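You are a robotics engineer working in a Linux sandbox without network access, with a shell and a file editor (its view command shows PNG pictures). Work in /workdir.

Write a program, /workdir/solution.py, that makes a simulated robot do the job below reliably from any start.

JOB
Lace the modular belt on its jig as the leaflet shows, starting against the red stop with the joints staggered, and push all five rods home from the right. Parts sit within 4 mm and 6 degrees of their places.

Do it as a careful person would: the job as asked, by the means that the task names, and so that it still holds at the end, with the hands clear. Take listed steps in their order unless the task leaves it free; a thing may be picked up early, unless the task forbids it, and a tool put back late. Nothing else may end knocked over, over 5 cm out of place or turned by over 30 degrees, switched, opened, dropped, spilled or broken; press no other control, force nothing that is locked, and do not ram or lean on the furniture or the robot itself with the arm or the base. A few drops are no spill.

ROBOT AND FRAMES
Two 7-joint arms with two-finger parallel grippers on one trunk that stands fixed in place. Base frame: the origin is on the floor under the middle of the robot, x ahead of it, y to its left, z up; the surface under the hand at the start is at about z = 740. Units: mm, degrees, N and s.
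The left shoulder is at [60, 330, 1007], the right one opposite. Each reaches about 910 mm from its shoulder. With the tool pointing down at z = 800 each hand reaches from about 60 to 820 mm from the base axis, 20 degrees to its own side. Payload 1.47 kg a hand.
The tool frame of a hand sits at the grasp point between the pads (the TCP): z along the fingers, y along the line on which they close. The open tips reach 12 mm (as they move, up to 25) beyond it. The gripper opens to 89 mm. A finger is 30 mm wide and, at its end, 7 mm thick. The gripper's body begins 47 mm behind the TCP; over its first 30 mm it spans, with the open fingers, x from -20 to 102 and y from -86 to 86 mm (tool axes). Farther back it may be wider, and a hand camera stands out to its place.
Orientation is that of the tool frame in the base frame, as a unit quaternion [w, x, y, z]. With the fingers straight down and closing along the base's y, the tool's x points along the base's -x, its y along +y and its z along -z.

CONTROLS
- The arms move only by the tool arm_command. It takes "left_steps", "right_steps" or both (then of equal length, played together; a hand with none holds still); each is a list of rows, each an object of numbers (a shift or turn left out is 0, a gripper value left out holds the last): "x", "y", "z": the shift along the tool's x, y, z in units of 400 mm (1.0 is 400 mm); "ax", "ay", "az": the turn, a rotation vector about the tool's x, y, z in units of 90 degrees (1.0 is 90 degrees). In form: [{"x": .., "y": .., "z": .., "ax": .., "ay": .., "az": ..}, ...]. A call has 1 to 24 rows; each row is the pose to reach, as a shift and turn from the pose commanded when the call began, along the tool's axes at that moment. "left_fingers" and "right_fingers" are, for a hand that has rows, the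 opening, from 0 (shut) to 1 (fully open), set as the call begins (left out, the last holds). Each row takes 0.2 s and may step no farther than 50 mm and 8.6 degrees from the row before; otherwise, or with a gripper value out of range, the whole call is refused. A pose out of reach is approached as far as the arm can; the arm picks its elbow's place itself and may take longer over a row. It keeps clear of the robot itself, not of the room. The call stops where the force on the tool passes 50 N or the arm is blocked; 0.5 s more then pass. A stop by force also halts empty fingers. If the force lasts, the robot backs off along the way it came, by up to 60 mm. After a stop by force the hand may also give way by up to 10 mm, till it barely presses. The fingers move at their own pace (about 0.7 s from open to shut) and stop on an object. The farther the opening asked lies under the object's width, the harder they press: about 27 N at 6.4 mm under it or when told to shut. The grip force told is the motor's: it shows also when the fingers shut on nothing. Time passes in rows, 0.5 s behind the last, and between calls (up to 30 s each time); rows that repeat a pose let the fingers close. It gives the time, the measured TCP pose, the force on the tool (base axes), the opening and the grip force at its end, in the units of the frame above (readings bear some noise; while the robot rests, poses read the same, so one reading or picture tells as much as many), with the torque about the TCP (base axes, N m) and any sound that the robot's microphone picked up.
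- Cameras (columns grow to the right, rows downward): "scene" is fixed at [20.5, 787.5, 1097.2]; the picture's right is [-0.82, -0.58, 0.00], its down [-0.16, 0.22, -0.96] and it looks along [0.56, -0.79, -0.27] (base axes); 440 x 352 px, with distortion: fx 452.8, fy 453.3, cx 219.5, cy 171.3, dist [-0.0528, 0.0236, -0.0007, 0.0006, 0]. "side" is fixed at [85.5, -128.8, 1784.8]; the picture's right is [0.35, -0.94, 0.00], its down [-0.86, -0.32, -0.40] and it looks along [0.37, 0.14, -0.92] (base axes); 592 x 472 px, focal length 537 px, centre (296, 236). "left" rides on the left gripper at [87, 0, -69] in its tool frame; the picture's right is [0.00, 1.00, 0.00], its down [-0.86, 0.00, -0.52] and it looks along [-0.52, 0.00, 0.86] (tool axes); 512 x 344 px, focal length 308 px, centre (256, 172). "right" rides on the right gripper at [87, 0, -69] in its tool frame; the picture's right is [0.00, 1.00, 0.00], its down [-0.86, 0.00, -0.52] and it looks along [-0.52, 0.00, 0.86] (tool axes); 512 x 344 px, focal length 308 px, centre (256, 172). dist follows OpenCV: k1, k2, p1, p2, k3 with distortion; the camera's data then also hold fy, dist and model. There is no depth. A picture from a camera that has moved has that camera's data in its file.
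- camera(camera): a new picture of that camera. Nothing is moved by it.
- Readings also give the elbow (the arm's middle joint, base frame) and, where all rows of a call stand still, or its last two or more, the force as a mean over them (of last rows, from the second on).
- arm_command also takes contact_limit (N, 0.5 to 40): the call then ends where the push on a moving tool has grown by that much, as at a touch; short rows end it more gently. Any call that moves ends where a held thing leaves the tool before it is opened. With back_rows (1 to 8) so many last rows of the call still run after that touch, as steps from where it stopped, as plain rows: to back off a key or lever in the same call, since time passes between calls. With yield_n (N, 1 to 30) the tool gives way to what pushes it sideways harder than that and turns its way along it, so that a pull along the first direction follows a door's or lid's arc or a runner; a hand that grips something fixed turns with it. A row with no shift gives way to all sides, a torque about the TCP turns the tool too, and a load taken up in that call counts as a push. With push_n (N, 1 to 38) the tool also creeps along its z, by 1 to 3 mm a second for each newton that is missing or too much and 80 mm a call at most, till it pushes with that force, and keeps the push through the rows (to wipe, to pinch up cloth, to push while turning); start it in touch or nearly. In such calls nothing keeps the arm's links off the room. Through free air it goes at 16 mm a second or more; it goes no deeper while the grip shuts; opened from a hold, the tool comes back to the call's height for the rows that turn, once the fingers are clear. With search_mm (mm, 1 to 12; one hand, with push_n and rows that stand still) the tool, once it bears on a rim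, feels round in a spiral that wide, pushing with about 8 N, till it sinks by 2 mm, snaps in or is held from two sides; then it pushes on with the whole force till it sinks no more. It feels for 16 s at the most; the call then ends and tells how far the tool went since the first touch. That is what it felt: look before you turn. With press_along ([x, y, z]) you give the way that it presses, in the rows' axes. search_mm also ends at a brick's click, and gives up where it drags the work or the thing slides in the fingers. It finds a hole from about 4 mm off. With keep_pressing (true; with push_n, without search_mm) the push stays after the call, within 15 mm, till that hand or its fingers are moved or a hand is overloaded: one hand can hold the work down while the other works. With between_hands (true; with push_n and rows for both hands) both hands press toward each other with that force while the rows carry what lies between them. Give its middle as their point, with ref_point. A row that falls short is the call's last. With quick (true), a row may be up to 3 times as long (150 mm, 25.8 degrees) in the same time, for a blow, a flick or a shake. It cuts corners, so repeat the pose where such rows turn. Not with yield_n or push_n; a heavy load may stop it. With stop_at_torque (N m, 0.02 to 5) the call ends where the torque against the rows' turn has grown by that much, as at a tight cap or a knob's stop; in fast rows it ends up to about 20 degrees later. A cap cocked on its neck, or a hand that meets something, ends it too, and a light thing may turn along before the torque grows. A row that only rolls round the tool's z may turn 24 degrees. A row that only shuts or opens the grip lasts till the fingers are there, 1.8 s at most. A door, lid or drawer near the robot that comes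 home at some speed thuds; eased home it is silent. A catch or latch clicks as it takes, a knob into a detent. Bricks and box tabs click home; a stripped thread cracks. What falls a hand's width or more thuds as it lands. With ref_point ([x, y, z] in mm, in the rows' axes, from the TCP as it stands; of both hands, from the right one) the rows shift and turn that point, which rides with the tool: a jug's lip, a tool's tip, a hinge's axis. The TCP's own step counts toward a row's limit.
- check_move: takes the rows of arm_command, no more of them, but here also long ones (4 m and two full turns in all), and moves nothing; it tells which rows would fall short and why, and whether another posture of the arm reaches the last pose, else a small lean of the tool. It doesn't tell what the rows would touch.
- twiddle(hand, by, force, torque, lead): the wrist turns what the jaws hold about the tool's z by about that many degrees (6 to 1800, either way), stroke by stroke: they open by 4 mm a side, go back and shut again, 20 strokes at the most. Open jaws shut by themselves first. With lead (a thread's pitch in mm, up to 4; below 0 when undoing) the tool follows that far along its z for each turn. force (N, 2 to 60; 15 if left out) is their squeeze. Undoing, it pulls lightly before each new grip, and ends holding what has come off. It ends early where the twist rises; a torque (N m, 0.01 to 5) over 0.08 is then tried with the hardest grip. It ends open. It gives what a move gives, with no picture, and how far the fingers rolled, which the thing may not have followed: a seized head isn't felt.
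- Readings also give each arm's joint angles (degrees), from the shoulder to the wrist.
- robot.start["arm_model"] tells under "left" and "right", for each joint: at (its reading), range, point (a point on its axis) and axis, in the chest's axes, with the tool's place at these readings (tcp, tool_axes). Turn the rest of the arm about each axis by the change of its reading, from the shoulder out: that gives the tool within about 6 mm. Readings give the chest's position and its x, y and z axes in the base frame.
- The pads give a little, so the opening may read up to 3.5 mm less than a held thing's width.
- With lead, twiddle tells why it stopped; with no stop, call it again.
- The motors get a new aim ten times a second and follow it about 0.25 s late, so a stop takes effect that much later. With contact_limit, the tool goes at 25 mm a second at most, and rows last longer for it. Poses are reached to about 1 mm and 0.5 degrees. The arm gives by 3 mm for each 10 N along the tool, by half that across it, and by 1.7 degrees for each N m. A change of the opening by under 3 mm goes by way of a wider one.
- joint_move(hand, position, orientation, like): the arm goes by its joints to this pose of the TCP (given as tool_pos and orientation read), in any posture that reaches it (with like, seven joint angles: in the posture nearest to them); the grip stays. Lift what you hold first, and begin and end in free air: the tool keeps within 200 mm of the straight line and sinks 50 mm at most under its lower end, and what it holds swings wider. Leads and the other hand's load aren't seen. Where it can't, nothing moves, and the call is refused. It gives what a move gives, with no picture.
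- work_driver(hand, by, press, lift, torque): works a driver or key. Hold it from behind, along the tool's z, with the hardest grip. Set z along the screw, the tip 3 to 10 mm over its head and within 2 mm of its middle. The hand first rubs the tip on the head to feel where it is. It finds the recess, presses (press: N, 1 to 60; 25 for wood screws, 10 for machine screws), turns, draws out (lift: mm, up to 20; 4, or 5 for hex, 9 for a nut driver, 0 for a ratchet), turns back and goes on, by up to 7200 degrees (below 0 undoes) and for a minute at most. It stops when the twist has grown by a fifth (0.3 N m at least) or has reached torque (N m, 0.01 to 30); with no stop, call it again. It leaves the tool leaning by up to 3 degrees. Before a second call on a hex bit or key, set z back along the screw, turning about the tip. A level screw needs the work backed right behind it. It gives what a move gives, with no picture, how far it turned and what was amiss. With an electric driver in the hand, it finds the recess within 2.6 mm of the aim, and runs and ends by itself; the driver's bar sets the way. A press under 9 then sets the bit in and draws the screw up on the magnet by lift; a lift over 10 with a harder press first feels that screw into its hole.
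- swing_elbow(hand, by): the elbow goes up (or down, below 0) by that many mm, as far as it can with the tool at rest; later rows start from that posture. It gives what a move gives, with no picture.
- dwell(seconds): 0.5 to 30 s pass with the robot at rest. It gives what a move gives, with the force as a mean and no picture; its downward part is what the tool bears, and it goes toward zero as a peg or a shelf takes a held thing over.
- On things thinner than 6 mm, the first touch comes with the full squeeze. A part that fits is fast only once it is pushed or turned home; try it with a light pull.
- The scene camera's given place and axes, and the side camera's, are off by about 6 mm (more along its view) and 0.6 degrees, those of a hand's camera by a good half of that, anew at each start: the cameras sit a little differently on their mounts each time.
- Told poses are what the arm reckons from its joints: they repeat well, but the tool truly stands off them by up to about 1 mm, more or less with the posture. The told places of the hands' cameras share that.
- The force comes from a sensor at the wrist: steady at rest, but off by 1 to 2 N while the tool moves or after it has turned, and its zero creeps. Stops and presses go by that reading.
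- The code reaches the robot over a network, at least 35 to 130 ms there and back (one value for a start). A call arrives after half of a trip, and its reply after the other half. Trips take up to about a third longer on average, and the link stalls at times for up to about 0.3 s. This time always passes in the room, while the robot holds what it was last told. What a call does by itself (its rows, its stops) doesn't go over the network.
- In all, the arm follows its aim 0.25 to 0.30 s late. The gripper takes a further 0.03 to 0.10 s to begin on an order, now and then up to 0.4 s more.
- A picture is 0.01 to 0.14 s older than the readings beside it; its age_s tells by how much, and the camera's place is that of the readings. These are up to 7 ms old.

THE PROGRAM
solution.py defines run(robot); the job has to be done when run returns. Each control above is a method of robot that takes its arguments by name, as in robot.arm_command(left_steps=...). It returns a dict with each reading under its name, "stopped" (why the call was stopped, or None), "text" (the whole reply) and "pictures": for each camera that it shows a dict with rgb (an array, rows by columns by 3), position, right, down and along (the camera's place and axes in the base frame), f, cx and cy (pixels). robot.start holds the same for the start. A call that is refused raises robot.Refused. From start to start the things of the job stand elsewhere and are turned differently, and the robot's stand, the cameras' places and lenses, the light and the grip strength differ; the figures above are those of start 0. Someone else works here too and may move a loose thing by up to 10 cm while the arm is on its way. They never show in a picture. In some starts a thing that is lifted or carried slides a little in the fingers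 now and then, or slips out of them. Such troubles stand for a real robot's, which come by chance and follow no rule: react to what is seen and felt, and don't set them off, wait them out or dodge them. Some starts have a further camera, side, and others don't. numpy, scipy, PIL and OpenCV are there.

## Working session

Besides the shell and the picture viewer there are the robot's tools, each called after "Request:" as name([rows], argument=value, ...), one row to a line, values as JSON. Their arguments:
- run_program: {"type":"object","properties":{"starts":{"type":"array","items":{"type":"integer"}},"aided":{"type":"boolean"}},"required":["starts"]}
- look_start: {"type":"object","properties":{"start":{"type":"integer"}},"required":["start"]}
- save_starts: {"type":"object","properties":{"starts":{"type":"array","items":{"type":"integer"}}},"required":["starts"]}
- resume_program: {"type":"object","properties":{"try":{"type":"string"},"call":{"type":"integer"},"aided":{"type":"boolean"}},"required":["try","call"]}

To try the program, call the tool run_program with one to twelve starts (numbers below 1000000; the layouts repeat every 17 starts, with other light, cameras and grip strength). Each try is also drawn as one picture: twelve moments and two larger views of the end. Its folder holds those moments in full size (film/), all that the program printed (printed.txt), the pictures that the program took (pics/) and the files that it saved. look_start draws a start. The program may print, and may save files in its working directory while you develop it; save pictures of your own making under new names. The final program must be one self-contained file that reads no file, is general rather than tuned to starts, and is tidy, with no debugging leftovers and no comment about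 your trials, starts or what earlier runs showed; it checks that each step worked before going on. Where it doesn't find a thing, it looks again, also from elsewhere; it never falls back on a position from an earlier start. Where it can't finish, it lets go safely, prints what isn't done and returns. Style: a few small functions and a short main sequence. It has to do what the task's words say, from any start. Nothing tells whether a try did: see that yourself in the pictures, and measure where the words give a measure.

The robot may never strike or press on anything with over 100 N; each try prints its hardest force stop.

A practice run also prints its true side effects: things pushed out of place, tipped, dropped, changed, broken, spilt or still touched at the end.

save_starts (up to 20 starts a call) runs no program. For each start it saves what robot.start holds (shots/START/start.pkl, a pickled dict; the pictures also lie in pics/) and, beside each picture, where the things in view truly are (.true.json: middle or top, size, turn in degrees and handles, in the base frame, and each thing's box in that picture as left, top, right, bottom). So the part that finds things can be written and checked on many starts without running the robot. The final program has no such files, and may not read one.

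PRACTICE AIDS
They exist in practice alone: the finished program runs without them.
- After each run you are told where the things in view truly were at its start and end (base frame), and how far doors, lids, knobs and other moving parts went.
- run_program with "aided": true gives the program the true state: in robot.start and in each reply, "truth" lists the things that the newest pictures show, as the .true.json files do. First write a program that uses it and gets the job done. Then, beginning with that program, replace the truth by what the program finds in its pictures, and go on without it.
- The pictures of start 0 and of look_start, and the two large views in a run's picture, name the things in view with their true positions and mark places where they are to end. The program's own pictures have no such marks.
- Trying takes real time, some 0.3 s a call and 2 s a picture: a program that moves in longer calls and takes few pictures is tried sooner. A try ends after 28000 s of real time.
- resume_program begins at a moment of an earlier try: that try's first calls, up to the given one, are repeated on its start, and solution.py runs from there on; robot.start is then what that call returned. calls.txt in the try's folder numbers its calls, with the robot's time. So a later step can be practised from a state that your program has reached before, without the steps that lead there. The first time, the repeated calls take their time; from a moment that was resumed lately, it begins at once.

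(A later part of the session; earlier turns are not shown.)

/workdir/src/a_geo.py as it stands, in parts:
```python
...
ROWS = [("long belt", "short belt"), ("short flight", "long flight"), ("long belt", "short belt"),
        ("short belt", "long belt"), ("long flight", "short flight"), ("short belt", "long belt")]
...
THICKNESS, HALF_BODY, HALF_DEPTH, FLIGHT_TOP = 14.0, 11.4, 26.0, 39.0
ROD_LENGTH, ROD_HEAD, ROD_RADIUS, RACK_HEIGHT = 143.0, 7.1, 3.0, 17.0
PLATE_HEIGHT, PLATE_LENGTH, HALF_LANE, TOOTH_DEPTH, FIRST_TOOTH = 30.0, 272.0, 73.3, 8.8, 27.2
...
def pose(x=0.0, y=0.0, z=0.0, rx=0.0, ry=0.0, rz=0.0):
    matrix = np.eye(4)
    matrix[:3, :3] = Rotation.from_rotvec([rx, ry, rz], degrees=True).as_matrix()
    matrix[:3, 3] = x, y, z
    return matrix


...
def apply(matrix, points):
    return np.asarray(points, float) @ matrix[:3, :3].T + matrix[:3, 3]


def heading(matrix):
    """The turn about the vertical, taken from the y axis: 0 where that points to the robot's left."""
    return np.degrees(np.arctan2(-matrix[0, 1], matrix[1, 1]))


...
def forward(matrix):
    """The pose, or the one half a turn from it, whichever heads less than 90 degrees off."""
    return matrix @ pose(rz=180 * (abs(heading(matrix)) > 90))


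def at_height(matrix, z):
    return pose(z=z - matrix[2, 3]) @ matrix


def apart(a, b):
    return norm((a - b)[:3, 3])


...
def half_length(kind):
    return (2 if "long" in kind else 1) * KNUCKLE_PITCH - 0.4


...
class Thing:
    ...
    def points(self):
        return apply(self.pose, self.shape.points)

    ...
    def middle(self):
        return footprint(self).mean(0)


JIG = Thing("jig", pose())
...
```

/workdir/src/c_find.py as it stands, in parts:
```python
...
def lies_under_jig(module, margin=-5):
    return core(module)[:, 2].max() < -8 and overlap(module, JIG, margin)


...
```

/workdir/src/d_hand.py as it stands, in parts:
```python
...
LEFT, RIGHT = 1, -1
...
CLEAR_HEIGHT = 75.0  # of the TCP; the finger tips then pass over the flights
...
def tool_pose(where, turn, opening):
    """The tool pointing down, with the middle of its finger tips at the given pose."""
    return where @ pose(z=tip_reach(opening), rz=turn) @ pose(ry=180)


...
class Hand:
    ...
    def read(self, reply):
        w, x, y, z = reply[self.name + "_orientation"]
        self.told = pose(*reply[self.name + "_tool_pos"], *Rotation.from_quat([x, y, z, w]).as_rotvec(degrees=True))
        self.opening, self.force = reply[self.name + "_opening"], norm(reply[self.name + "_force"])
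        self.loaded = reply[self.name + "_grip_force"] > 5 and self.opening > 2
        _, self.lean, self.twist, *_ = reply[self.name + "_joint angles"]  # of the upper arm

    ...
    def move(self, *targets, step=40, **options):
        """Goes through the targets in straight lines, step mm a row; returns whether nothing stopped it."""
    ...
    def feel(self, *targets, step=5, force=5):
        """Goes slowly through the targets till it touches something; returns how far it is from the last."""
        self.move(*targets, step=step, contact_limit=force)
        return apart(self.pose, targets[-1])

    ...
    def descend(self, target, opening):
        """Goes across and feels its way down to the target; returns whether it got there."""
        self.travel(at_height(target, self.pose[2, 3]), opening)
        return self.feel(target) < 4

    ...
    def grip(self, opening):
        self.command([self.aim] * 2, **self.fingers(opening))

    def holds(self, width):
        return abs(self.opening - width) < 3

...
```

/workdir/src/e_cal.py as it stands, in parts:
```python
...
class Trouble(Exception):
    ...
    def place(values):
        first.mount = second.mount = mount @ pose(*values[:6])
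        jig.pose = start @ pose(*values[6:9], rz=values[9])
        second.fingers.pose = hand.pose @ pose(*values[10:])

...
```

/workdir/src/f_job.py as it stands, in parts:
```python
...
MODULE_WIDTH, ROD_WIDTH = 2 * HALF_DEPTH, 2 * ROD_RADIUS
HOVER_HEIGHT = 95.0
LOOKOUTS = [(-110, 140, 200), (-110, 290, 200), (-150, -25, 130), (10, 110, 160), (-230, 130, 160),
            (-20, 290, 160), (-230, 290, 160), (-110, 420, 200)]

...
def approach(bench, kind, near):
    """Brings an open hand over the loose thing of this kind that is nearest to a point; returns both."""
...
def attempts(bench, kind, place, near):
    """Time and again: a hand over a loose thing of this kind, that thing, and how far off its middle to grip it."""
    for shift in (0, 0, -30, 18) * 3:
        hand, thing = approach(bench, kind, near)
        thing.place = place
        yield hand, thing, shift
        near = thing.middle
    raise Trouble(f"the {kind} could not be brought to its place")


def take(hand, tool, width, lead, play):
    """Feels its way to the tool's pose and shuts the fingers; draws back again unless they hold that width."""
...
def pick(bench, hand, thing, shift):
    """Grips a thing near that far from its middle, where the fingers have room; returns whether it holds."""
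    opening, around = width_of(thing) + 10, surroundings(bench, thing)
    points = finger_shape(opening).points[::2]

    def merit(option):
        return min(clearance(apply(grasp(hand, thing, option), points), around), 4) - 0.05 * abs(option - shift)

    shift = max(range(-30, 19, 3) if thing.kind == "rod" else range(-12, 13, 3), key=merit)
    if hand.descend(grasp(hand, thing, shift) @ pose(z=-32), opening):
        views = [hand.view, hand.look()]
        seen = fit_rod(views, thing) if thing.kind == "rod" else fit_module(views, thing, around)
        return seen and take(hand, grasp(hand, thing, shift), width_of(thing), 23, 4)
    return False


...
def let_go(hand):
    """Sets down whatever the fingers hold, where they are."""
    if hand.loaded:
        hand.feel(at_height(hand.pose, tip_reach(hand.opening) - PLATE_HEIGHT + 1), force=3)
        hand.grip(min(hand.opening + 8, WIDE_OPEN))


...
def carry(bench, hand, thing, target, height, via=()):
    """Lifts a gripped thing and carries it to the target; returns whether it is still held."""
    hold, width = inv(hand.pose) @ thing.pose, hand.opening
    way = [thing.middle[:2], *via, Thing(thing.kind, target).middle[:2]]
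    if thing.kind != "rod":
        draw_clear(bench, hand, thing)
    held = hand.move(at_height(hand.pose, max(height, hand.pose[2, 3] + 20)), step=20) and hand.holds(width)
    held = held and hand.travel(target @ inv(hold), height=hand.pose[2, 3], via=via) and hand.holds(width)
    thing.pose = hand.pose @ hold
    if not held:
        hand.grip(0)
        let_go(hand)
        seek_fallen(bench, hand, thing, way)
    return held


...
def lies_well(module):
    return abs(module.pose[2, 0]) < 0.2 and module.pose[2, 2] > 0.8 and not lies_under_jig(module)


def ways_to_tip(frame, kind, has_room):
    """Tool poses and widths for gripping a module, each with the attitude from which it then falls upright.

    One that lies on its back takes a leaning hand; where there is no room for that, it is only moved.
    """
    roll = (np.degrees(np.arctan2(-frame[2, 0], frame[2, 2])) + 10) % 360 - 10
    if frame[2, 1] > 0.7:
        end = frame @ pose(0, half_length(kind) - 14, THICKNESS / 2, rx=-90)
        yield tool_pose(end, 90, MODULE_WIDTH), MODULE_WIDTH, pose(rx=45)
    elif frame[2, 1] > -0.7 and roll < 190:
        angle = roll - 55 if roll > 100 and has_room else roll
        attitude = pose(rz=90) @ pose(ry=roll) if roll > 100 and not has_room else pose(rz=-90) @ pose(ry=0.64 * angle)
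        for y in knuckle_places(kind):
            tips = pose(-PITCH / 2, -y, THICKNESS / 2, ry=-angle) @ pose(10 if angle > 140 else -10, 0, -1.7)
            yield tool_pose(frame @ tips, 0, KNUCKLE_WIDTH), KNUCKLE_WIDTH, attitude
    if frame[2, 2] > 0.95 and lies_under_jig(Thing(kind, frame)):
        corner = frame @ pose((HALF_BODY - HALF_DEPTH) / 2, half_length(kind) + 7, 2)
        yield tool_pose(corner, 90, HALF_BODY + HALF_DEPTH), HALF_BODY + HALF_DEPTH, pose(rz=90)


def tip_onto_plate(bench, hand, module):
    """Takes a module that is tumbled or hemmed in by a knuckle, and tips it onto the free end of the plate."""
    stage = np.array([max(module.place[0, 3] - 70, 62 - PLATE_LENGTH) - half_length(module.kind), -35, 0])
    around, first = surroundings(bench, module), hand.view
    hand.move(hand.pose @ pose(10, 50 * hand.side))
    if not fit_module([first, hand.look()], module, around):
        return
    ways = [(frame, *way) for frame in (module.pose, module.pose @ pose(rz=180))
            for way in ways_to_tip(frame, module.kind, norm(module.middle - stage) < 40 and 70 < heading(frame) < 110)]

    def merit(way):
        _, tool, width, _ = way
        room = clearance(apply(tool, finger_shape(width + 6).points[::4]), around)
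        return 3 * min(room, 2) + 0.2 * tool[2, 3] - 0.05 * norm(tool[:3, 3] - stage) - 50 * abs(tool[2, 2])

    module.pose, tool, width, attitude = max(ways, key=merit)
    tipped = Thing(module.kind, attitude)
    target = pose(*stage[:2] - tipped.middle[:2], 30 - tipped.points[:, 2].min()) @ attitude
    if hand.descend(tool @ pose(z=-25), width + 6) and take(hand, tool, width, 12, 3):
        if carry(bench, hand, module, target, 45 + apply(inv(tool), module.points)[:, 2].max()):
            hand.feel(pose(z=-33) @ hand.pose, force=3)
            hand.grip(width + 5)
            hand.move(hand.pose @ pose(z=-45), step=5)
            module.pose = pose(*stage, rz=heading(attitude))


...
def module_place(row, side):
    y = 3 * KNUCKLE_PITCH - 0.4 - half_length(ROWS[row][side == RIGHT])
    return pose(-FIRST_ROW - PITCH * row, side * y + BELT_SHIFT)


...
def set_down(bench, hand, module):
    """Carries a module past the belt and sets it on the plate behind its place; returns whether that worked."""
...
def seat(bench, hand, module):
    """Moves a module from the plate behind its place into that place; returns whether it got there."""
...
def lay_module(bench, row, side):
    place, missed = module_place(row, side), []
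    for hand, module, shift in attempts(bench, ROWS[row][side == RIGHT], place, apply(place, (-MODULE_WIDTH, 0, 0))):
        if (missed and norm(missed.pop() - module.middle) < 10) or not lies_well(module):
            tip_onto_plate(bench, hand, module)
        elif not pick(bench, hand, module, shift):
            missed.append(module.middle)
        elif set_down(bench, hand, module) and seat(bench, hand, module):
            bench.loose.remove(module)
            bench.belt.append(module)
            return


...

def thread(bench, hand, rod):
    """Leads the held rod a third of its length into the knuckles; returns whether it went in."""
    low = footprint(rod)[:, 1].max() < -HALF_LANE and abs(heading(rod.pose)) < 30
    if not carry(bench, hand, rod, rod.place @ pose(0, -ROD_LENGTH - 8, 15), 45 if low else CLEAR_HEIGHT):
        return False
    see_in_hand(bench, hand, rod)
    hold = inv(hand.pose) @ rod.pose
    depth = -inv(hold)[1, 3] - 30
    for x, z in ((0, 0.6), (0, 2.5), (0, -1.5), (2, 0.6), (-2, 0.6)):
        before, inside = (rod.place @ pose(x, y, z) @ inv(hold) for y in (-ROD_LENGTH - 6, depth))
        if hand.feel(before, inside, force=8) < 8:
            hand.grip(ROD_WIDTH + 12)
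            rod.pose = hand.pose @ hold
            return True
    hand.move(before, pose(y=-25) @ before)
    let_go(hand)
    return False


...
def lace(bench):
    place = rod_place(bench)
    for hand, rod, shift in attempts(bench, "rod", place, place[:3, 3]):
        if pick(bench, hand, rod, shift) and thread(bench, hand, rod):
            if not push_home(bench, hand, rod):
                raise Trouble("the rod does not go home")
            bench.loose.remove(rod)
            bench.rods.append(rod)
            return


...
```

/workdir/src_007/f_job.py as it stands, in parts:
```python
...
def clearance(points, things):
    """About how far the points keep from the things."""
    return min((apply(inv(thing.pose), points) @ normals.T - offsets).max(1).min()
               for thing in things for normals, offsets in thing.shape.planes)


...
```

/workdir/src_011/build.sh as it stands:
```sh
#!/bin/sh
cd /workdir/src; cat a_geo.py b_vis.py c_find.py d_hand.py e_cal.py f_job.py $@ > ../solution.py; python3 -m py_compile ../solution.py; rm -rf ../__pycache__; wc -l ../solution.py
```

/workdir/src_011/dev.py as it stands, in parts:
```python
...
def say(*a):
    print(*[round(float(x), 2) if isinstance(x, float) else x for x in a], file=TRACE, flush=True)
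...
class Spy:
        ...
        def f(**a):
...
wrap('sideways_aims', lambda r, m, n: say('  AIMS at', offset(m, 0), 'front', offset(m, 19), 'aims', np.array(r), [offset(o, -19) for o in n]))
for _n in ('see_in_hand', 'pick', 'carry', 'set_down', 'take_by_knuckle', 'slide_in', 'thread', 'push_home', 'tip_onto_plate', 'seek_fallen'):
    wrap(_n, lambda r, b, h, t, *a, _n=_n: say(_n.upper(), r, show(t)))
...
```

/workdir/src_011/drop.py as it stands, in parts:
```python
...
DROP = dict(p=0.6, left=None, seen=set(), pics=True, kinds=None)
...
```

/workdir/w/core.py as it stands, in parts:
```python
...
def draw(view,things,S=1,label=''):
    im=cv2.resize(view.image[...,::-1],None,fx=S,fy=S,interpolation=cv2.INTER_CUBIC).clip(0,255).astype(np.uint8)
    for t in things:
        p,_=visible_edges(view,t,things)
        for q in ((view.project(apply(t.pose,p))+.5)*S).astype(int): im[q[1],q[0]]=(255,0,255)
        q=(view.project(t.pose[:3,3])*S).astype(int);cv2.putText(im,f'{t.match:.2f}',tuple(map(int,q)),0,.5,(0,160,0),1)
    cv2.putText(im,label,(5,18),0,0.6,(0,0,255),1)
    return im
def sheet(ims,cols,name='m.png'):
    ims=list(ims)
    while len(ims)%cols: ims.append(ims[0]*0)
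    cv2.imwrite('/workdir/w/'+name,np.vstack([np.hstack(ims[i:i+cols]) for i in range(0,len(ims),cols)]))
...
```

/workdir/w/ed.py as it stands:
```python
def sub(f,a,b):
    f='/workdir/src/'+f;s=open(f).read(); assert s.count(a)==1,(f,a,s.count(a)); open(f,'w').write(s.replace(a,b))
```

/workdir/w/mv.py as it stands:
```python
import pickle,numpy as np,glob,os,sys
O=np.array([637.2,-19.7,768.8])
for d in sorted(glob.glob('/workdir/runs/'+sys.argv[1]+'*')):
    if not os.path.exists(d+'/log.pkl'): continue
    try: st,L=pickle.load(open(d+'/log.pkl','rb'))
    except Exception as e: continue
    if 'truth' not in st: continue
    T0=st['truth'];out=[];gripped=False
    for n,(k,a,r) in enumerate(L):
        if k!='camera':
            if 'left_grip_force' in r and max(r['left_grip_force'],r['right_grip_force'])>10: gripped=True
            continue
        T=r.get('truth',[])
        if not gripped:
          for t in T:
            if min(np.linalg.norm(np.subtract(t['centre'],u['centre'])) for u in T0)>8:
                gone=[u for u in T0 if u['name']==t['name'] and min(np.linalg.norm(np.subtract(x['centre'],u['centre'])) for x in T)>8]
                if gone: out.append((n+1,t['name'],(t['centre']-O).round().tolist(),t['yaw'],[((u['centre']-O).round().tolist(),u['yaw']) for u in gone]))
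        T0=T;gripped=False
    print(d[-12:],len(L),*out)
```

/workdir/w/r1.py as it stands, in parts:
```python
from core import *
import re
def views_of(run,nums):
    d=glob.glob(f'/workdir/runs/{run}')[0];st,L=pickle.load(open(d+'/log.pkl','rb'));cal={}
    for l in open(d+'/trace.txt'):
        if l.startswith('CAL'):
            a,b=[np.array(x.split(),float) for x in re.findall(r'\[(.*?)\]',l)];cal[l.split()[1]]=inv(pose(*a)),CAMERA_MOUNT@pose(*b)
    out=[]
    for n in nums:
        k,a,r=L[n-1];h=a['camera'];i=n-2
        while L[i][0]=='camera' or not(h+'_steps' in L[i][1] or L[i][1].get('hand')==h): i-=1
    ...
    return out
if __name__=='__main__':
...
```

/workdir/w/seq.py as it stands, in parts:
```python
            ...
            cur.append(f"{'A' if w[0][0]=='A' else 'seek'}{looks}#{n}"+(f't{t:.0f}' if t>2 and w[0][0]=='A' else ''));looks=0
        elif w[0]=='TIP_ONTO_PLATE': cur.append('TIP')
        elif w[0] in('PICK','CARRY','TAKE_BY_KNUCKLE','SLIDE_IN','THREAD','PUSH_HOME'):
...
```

```bash
cd /workdir/w; cat > tr.sh <<'E'
#!/bin/sh
awk -v a=$2 -v b=$3 '/^  #/{n=substr($1,2)+0} n>=a&&n<=b' /workdir/runs/$1/trace.txt | grep -v "found \[" | sed 's/stopped in row \([0-9]*\) ([a-z]* hand): the force on the tool changed.*/TOUCH \1/' | cut -c1-200
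E
chmod +x tr.sh; cat > pv.py <<'E'
# usage: pv.py cols scale run:a-b ...
from r1 import *
import sys
ims=[]
for s in sys.argv[3:]:
    run,r=s.split(':');tr=open(f'/workdir/runs/{run}/trace.txt').read()
    C=[int(m) for m in re.findall(r'#(\d+) \w+ camera',tr)];N=[]
    for p in r.split(','):
        a,*b=map(int,p.split('-'));N+=[n for n in C if a<=n<=(b or [a])[0]]
    ims+=[draw(v,[],float(sys.argv[2]),v.name) for v in views_of(run,N)]
sheet(ims,int(sys.argv[1]))
E
python3 pv.py 4 .7 014_start0:180-184,203-206 014_start41:403-421 014_start48:497-505 014_start51:185-202
```

```text
(no output)
```

View /workdir/w/m.png

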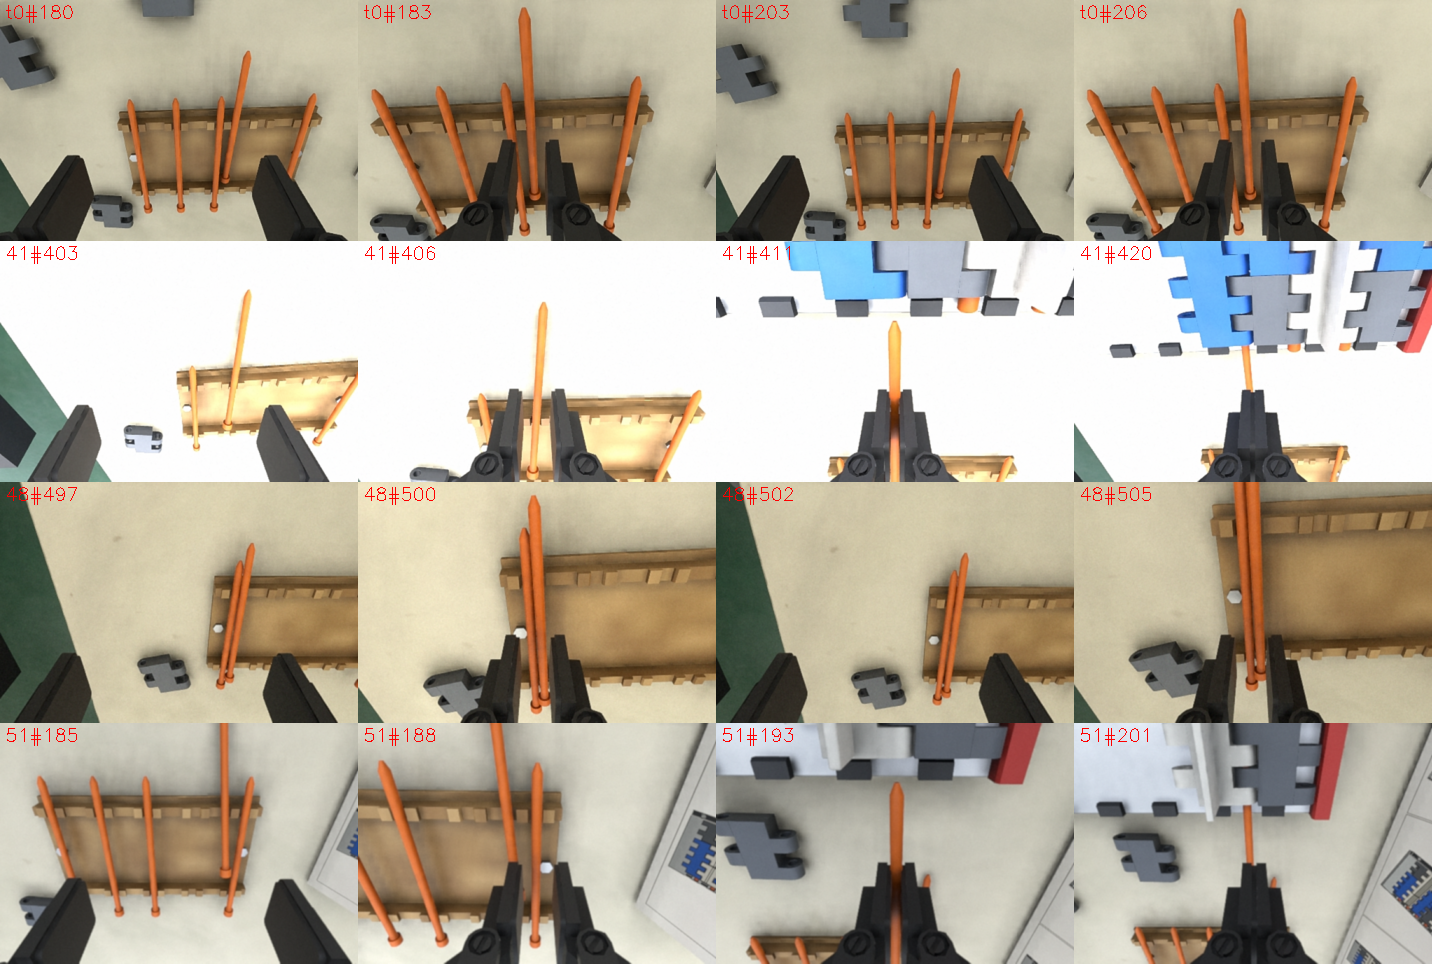

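```bash
cd /workdir/w; ./tr.sh 014_start44 100 124 | grep -v "rods\|camera"; echo; ./tr.sh 014_start44 452 468| grep -v "rods\|camera"; ./tr.sh 014_start44 504 512| grep -v "rods\|camera"; python3 pv.py 4 .7 014_start44:100-118,436-463,504-507
```

```text
    tumbled ['short flight [-145.86   94.48   -4.06   13.65 -119.87 -120.27] m0.81']
APPROACH left short flight [-145.86   94.48   -4.06   13.65 -119.87 -120.27] m0.81
  #101 tip_onto_plate 198.4 l [466.8, 46.3, 876.7] F [-0.1, 0.3, -0.3] o 88.8
    fit_module True short flight [-146.08   94.65   -4.84   13.69 -119.76 -120.51] m0.83
  #103 tip_onto_plate 203.2 l [490.9, 80.5, 876.8] F [0.5, -0.3, 0.4] o 58.1
  #104 tip_onto_plate 206.4 l [491.0, 81.2, 820.9] F [0.1, 0.1, 0.2] o 58.1
  #105 take 208.7 l [491.0, 80.9, 802.6] F [-0.4, 0.0, 1.0] o 58.1 TOUCH 9
  #106 take 209.9 l [491.3, 81.0, 820.6] F [0.3, -0.2, -0.2] o 58.1
TIP_ONTO_PLATE None short flight [-146.08   94.65   -4.84   13.69 -119.76 -120.51] m0.83
  #107 approach 215.1 l [487.8, 93.0, 876.2] F [-0.6, 0.0, -0.5] o 88.8
    tumbled ['short flight [-146.06   94.63   -4.42   13.49 -119.84 -120.34] m0.90']
APPROACH left short flight [-146.06   94.63   -4.42   13.49 -119.84 -120.34] m0.90
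  #109 tip_onto_plate 224.9 l [458.3, 51.3, 875.9] F [-0.3, 0.4, -0.5] o 88.8
    fit_module True short flight [-146.34   94.87   -5.19   13.49 -119.84 -120.45] m0.90
  #111 tip_onto_plate 230.0 l [491.1, 82.0, 876.0] F [0.0, -0.1, -0.2] o 58.1
  #112 tip_onto_plate 233.0 l [490.9, 80.8, 820.7] F [-0.1, -0.1, 0.2] o 58.1
  #113 take 235.1 l [490.9, 81.7, 802.4] F [-0.3, 0.4, 0.8] o 58.1 TOUCH 7
  #114 take 236.3 l [490.8, 80.4, 821.1] F [0.0, 0.2, -0.1] o 58.1
TIP_ONTO_PLATE None short flight [-146.34   94.87   -5.19   13.49 -119.84 -120.45] m0.90
  #115 approach 241.1 l [487.3, 93.7, 876.4] F [-0.8, 0.5, -0.6] o 88.8
    tumbled ['short flight [-145.86   94.68   -4.26   13.72 -119.92 -120.19] m0.79']
APPROACH left short flight [-145.86   94.68   -4.26   13.72 -119.92 -120.19] m0.79
  #117 tip_onto_plate 250.7 l [468.3, 45.7, 876.2] F [-0.6, 0.5, -0.7] o 88.8
    fit_module True short flight [-146.37   94.85   -5.46   13.56 -119.98 -120.36] m0.83
  #119 tip_onto_plate 255.5 l [490.0, 81.7, 876.2] F [-0.2, 0.1, 0.0] o 58.1
  #120 tip_onto_plate 258.7 l [490.2, 81.6, 821.0] F [0.1, 0.1, -0.1] o 58.1
  #121 take 260.8 l [490.6, 81.5, 802.4] F [-0.1, 0.2, 0.5] o 58.1 TOUCH 8
  #122 take 262.0 l [490.3, 81.6, 820.9] F [0.1, 0.1, -0.2] o 58.1
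TIP_ONTO_PLATE None short flight [-146.37   94.85   -5.46   13.56 -119.98 -120.36] m0.83
  #123 approach 266.4 l [487.0, 93.9, 876.4] F [-0.7, 0.4, -0.3] o 88.8
    tumbled []

    tumbled ['short flight [-145.73   95.11   -6.29  -89.34  -10.15   10.6 ] m0.88']
APPROACH left short flight [-145.73   95.11   -6.29  -89.34  -10.15   10.6 ] m0.88
  #453 tip_onto_plate 880.1 l [436.7, 89.4, 875.9] F [0.3, -0.6, 0.5] o 88.3
    fit_module True short flight [-145.75   95.34   -6.83  -89.41  -10.23   10.35] m0.88
  #455 tip_onto_plate 885.8 l [490.7, 81.5, 876.1] F [0.4, -0.2, 0.5] o 58.3
  #456 tip_onto_plate 886.8 l [490.6, 81.4, 876.1] F [0.5, -0.4, 0.4] o 58.3
  #457 tip_onto_plate 890.0 l [489.9, 82.2, 820.2] F [0.3, -0.1, -0.1] o 58.3
  #458 take 892.2 l [490.4, 82.0, 802.6] F [-0.5, 0.0, 0.6] o 58.3 TOUCH 8
  #459 take 893.4 l [490.1, 82.2, 819.8] F [-0.2, 0.0, -0.1] o 58.3
TIP_ONTO_PLATE None short flight [-145.75   95.34   -6.83   13.75 -120.13 -120.47] m0.88
  #460 approach 898.6 l [487.1, 93.5, 876.8] F [-0.5, 0.4, -0.4] o 88.3
    tumbled ['short flight [-146.32   94.97   -6.06  -89.49  -10.03   11.09] m0.88']
APPROACH left short flight [-146.32   94.97   -6.06  -89.49  -10.03   11.09] m0.88
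  #462 tip_onto_plate 911.7 l [448.9, 59.4, 876.6] F [-0.3, 0.2, -0.4] o 88.3
    fit_module True short flight [-145.9    94.63   -5.09  -89.24  -10.06   10.94] m0.87
  #464 tip_onto_plate 916.9 l [490.6, 80.9, 876.4] F [-0.3, -0.2, -0.2] o 58.3
  #465 tip_onto_plate 919.9 l [490.7, 81.0, 822.0] F [0.0, 0.2, -0.2] o 58.3
  #466 take 922.3 l [490.0, 81.0, 802.2] F [-0.3, 0.2, 1.0] o 58.3 TOUCH 9
  #467 take 923.5 l [490.1, 80.9, 821.9] F [-0.2, 0.0, -0.1] o 58.3
TIP_ONTO_PLATE None short flight [-145.9    94.63   -5.09   13.48 -119.61 -120.26] m0.87
  #468 approach 927.9 l [487.8, 92.0, 876.9] F [-0.6, 0.2, -0.6] o 88.3
    tumbled ['short flight [-145.94   95.01   -5.82  -89.33   -9.98   10.71] m0.89']
APPROACH left short flight [-145.94   95.01   -5.82  -89.33   -9.98   10.71] m0.89
  #505 tip_onto_plate 1087.5 l [440.6, 71.8, 876.8] F [-0.2, 0.4, -0.3] o 88.3
    fit_module True short flight [-145.79   95.     -5.73  -89.21  -10.25   10.25] m0.89
  #507 tip_onto_plate 1093.2 l [490.7, 81.2, 876.4] F [0.1, -0.1, -0.1] o 58.3
  #508 tip_onto_plate 1096.3 l [489.8, 81.3, 820.8] F [0.2, -0.2, 0.1] o 58.3
  #509 take 1098.5 l [489.9, 81.3, 802.6] F [0.2, -0.1, 0.6] o 58.3 TOUCH 8
  #510 take 1099.7 l [489.8, 81.3, 820.6] F [-0.1, 0.1, 0.0] o 58.3
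TIP_ONTO_PLATE None short flight [-145.79   95.     -5.73   13.78 -119.97 -120.75] m0.89
  #511 approach 1105.1 l [487.9, 92.7, 875.7] F [-0.3, 0.4, -0.5] o 88.3
  #512 approach 1106.3 l [487.3, 93.8, 876.8] F [-0.4, 0.3, -0.4] o 88.3
```

View /workdir/w/m.png

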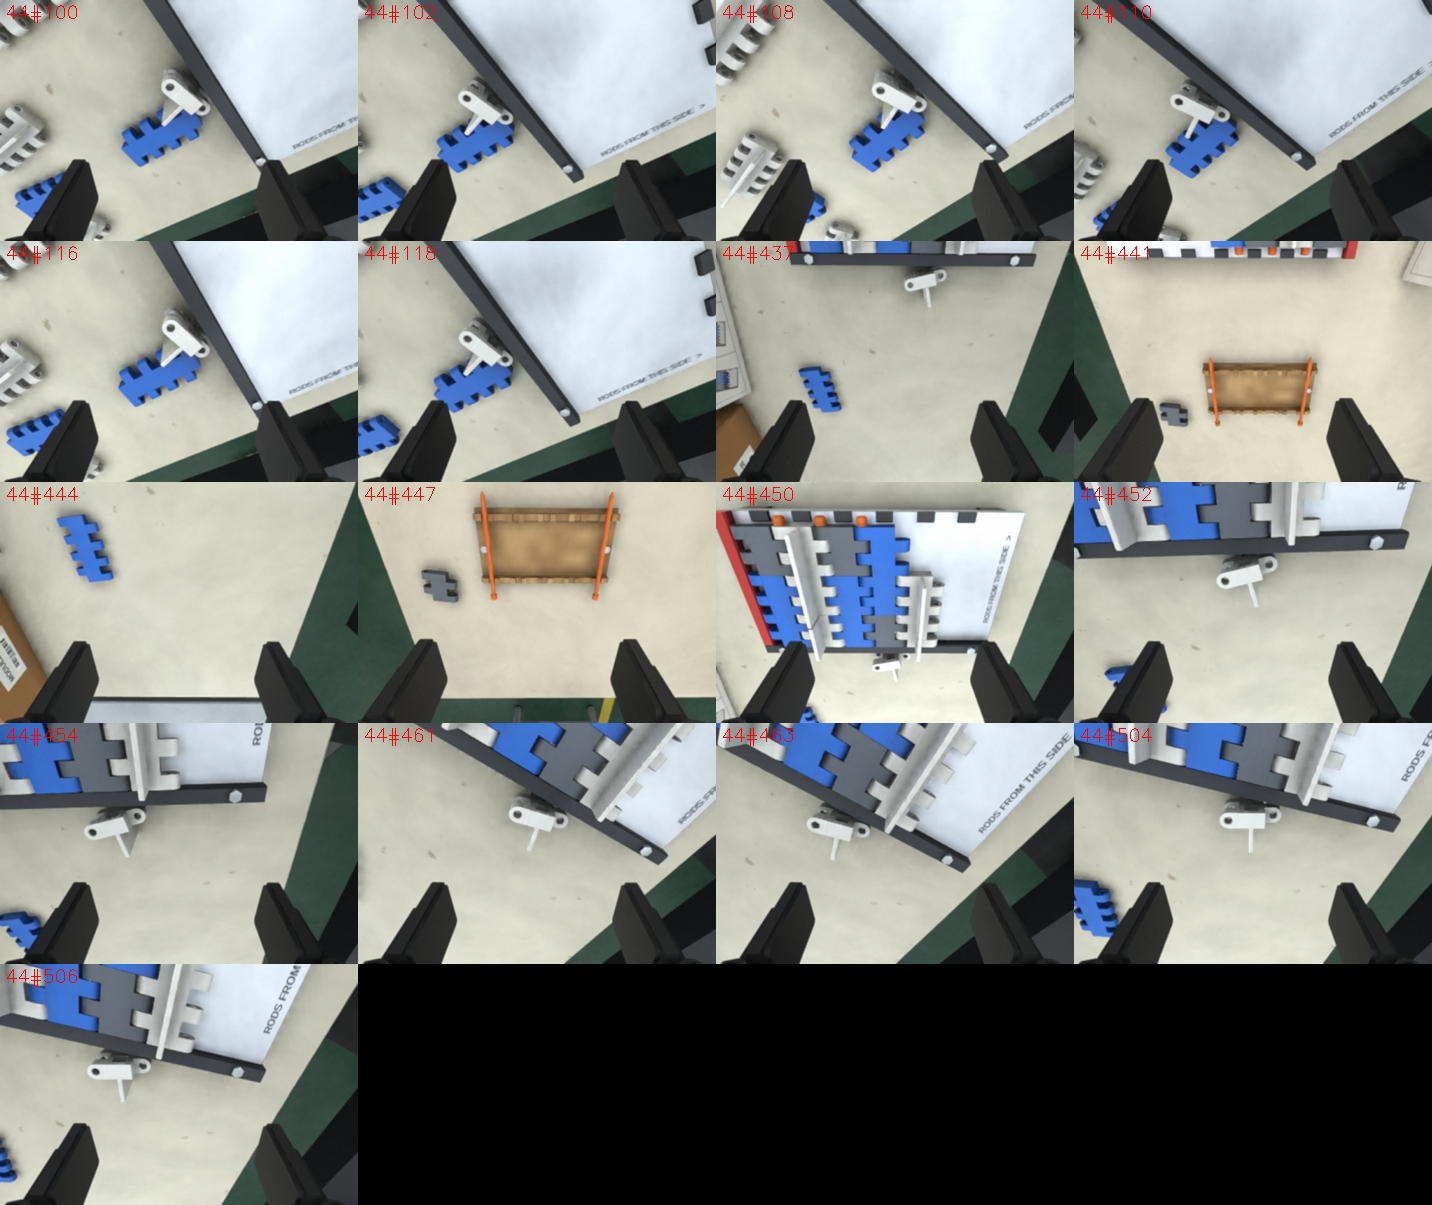

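```bash
cd /workdir/w; python3 - <<'E'
from ed import sub
sub('f_job.py','''    """Time and again: a hand over a loose thing of this kind, that thing, and how far off its middle to grip it."""
    for shift in (0, 0, -30, 18) * 3:
        hand, thing = approach(bench, kind, near)
        thing.place = place
        yield hand, thing, shift
''','''    """Time and again: a hand over a loose thing of this kind, that thing, and how often it was tried just there."""
    spots = []
    for _ in range(14):
        hand, thing = approach(bench, kind, near)
        thing.place = place
        spots.append(thing.middle)
        yield hand, thing, sum(norm(spot - thing.middle) < 10 for spot in spots[:-1])
''')
sub('f_job.py','''range(-30, 19, 3) if thing.kind == "rod"''','''[*range(-45, 1, 3), TIP_SHIFT] if thing.kind == "rod"''')
sub('f_job.py','''HOVER_HEIGHT = 95.0
''','''HOVER_HEIGHT = 95.0
TIP_SHIFT = 79  # from the usual grip on a rod to one on its tip
''')
sub('f_job.py','''    held = hand.move(at_height(hand.pose, max(height, hand.pose[2, 3] + 20)), step=20) and hand.holds(width)
''','''    held = hand.feel(pose(z=10) @ hand.pose, force=10) < 4 and hand.holds(width)
    held = held and hand.move(at_height(hand.pose, max(height, hand.pose[2, 3] + 10)), step=20) and hand.holds(width)
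''')
sub('f_job.py','''    return abs(module.pose[2, 0]) < 0.2 and module.pose[2, 2] > 0.8 and not lies_under_jig(module)
''','''    """Whether a module is upright, and free enough to be gripped near its middle."""
    upright = abs(module.pose[2, 0]) < 0.2 and module.pose[2, 2] > 0.8
    return upright and not lies_under_jig(module, 9 - half_length(module.kind) / 2)
''')
sub('f_job.py','''        end = frame @ pose(0, half_length(kind) - 14, THICKNESS / 2, rx=-90)
        yield tool_pose(end, 90, MODULE_WIDTH), MODULE_WIDTH, pose(rx=45)
''','''        for aside in (-10, 0, 10):
            end = frame @ pose(0, half_length(kind) - 14, THICKNESS / 2 + aside, rx=-90)
            yield tool_pose(end, 90, MODULE_WIDTH), MODULE_WIDTH, pose(rx=45)
''')
sub('f_job.py','''def tip_onto_plate(bench, hand, module):
    """Takes a module that is tumbled or hemmed in by a knuckle, and tips it onto the free end of the plate."""
''','''def tip_onto_plate(bench, hand, module, choice):
    """Tips a module that is tumbled or hemmed in onto the free end of the plate; choice 0 takes the best grip."""
''')
sub('f_job.py','''max(ways, key=merit)
''','''sorted(ways, key=merit, reverse=True)[choice % len(ways)]
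''')
sub('f_job.py','''    place, missed = module_place(row, side), []
    for hand, module, shift in attempts(bench, ROWS[row][side == RIGHT], place, apply(place, (-MODULE_WIDTH, 0, 0))):
        if (missed and norm(missed.pop() - module.middle) < 10) or not lies_well(module):
            tip_onto_plate(bench, hand, module)
        elif not pick(bench, hand, module, shift):
            missed.append(module.middle)
        elif set_down(bench, hand, module) and seat(bench, hand, module):
''','''    place = module_place(row, side)
    for hand, module, misses in attempts(bench, ROWS[row][side == RIGHT], place, apply(place, (-MODULE_WIDTH, 0, 0))):
        shift = (0, 0, None, 9, -9, None)[misses % 6]
        if shift is None or not lies_well(module):
            tip_onto_plate(bench, hand, module, misses // 3)
        elif pick(bench, hand, module, shift) and set_down(bench, hand, module) and seat(bench, hand, module):
''')
sub('f_job.py','''    for hand, rod, shift in attempts(bench, "rod", place, place[:3, 3]):
        if pick(bench, hand, rod, shift) and thread(bench, hand, rod):
''','''    for hand, rod, misses in attempts(bench, "rod", place, place[:3, 3]):
        if not pick(bench, hand, rod, (0, 0, -24, TIP_SHIFT, -45)[misses % 5]):
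            continue
        if apart(hand.pose, rod.pose) > ROD_LENGTH - 20:
            lay_aside(bench, hand, rod)
        elif thread(bench, hand, rod):
''')
sub('f_job.py','''def thread(bench, hand, rod):''','''def lay_aside(bench, hand, rod):
    """Lays a rod that could only be had by its tip on a free part of the table beside the jig."""
    others = [JIG] + [thing for thing in bench.loose if thing is not rod]
    spots = [pose(x, -HALF_LANE - ROD_LENGTH - 45, 10) for x in range(-20, -250, -10)]
    spot = max(spots, key=lambda spot: min(clearance(Thing("rod", spot).points[::9], others), 30))
    if carry(bench, hand, rod, spot, CLEAR_HEIGHT):
        let_go(hand)


def thread(bench, hand, rod):''')
sub('dev.py',"'tip_onto_plate', 'seek_fallen')","'tip_onto_plate', 'seek_fallen', 'lay_aside')")
E
sed -i "s/elif w\[0\]=='TIP_ONTO_PLATE': cur.append('TIP')/elif w[0] in('TIP_ONTO_PLATE','LAY_ASIDE'): cur.append(w[0][:3])/" seq.py; python3 mv.py 014 | cut -c1-250; ./tr.sh 014_start48 16 32 | grep -v "rods\|camera"; ./tr.sh 014_start40 69 76 | grep -v "rods\|camera"
```

```text
s/014_start0 258
/014_start11 553 (276, 'short belt module', [-284.0, -221.0, -22.0], -113.0, [([-278.0, -285.0, -22.0], -109.0)])
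/014_start40 537
/014_start41 421
/014_start42 536
/014_start44 581 (20, 'long belt module', [-76.0, 191.0, -22.0], -83.0, [([-93.0, 165.0, -22.0], -83.0)])
/014_start48 571
/014_start49 640
/014_start50 550
/014_start51 202
APPROACH left long belt [-72.06 117.22 -30.19   0.     0.     6.17] m0.99
  #17 tip_onto_plate 41.1 l [517.9, 104.9, 875.9] F [0.6, -0.2, 0.1] o 88.8
    fit_module True long belt [-71.87 116.91 -29.67   0.     0.     6.18] m0.95
  #19 tip_onto_plate 45.1 l [535.0, 111.1, 876.2] F [0.3, 0.1, 0.3] o 17.6
  #20 tip_onto_plate 49.3 l [534.7, 111.8, 794.2] F [-0.1, -0.3, -0.1] o 17.6
  #21 take 51.8 l [534.6, 111.7, 769.1] F [0.5, -0.2, -0.3] o 17.6
  #22 take 53.0 l [534.7, 111.6, 769.3] F [0.1, -0.4, -0.4] o 11.2
  #23 draw_clear 55.4 l [534.9, 135.6, 770.3] F [-0.1, 0.1, 0.0] o 11.2
  #24 carry 57.0 l [535.3, 135.3, 845.3] F [-0.3, 0.0, 0.0] o 11.2
  #25 carry 62.5 l [517.4, 14.8, 845.2] F [0.5, -0.1, -0.4] o 10.8
  #26 carry 65.1 l [511.8, -26.2, 829.3] F [0.4, 0.4, 0.0] o 10.8
CARRY True long belt [-143.69  -34.97   30.25    0.13    0.13  -90.22] m0.95
  #27 tip_onto_plate 67.4 l [511.7, -26.0, 799.3] F [0.2, 0.0, 0.1] o 10.8 TOUCH 8
  #28 tip_onto_plate 69.0 l [511.8, -26.0, 799.3] F [0.2, 0.1, 0.1] o 16.4
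  #29 tip_onto_plate 71.6 l [511.8, -25.8, 844.4] F [-0.3, -0.2, -0.2] o 16.4
TIP_ONTO_PLATE None long belt [-143.9  -35.     0.     0.     0.   -90. ] m0.95
  #30 approach 77.1 l [498.7, -46.6, 866.8] F [0.2, 0.1, -0.1] o 88.8
  #31 approach 80.1 l [492.9, -55.2, 875.8] F [-0.7, 0.1, -0.4] o 88.8
APPROACH left long belt [-143.95  -35.1     0.34    0.      0.    -89.83] m0.99
APPROACH left short belt [-218.5   117.03  -30.13    0.      0.      2.08] m0.99
  #70 pick 131.0 l [420.7, 85.5, 877.9] F [-0.2, 0.0, -0.1] o 62.0
  #71 pick 135.3 l [420.1, 85.7, 797.6] F [0.3, 0.2, -0.1] o 62.0
    fit_module True short belt [-218.38  116.95  -29.95    0.      0.      1.99] m0.97
  #73 take 137.8 l [420.1, 85.4, 774.9] F [-0.8, -0.4, 1.2] o 62.0 TOUCH 9
  #74 take 139.1 l [420.1, 85.6, 797.7] F [-0.1, -0.2, -0.1] o 62.0
PICK False short belt [-218.38  116.95  -29.95    0.      0.      1.99] m0.97
  #75 approach 141.0 l [420.0, 97.5, 877.9] F [-0.2, -0.3, -0.1] o 88.8
APPROACH left short belt [-218.07  117.2   -30.12    0.      0.      2.09] m0.99
```

```bash
cd /workdir/src; cat > tuck.py <<'E'


# development only: shoves belt modules under the jig; drops every rod
_approach0 = approach
def approach(bench, kind, near):
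    hand, m = _approach0(bench, kind, near)
    DROP['p'] = 1 if kind == 'rod' else 0.25
    x, y, z = m.middle
    key = ('tuck', len(bench.belt))
    if 'belt' in kind and key not in DROP['seen'] and 110 < abs(y) < 200 and -235 < x < -40 and z < -20 and abs(heading(forward(m.pose))) < 30:
        DROP['seen'].add(key)
        fr = max((m.pose, m.pose @ pose(rz=180)), key=lambda f: f[1, 1] * y)
        w = HALF_BODY + HALF_DEPTH
        tool = tool_pose(fr @ pose((HALF_BODY - HALF_DEPTH) / 2, half_length(kind) + 7, 2), 90, w)
        if hand.descend(tool @ pose(z=-25), w + 6) and take(hand, tool, w, 12, 3):
            stub = random.uniform(22, 42)
            hand.feel(pose(y=-np.sign(y) * (abs(y) + half_length(kind) - 84 - stub), z=0.5) @ hand.pose)
            hand.grip(w + 6)
            hand.move(at_height(hand.pose, 100))
            say('LANDED', kind, (hand.pose @ inv(tool) @ fr)[:3, 3].round(), 'tucked', round(stub))
        return _approach0(bench, kind, m.middle - (0, 60 * np.sign(y), 0))
    return hand, m
E
./build.sh dev.py drop.py tuck.py
```

```text
1367 ../solution.py
```

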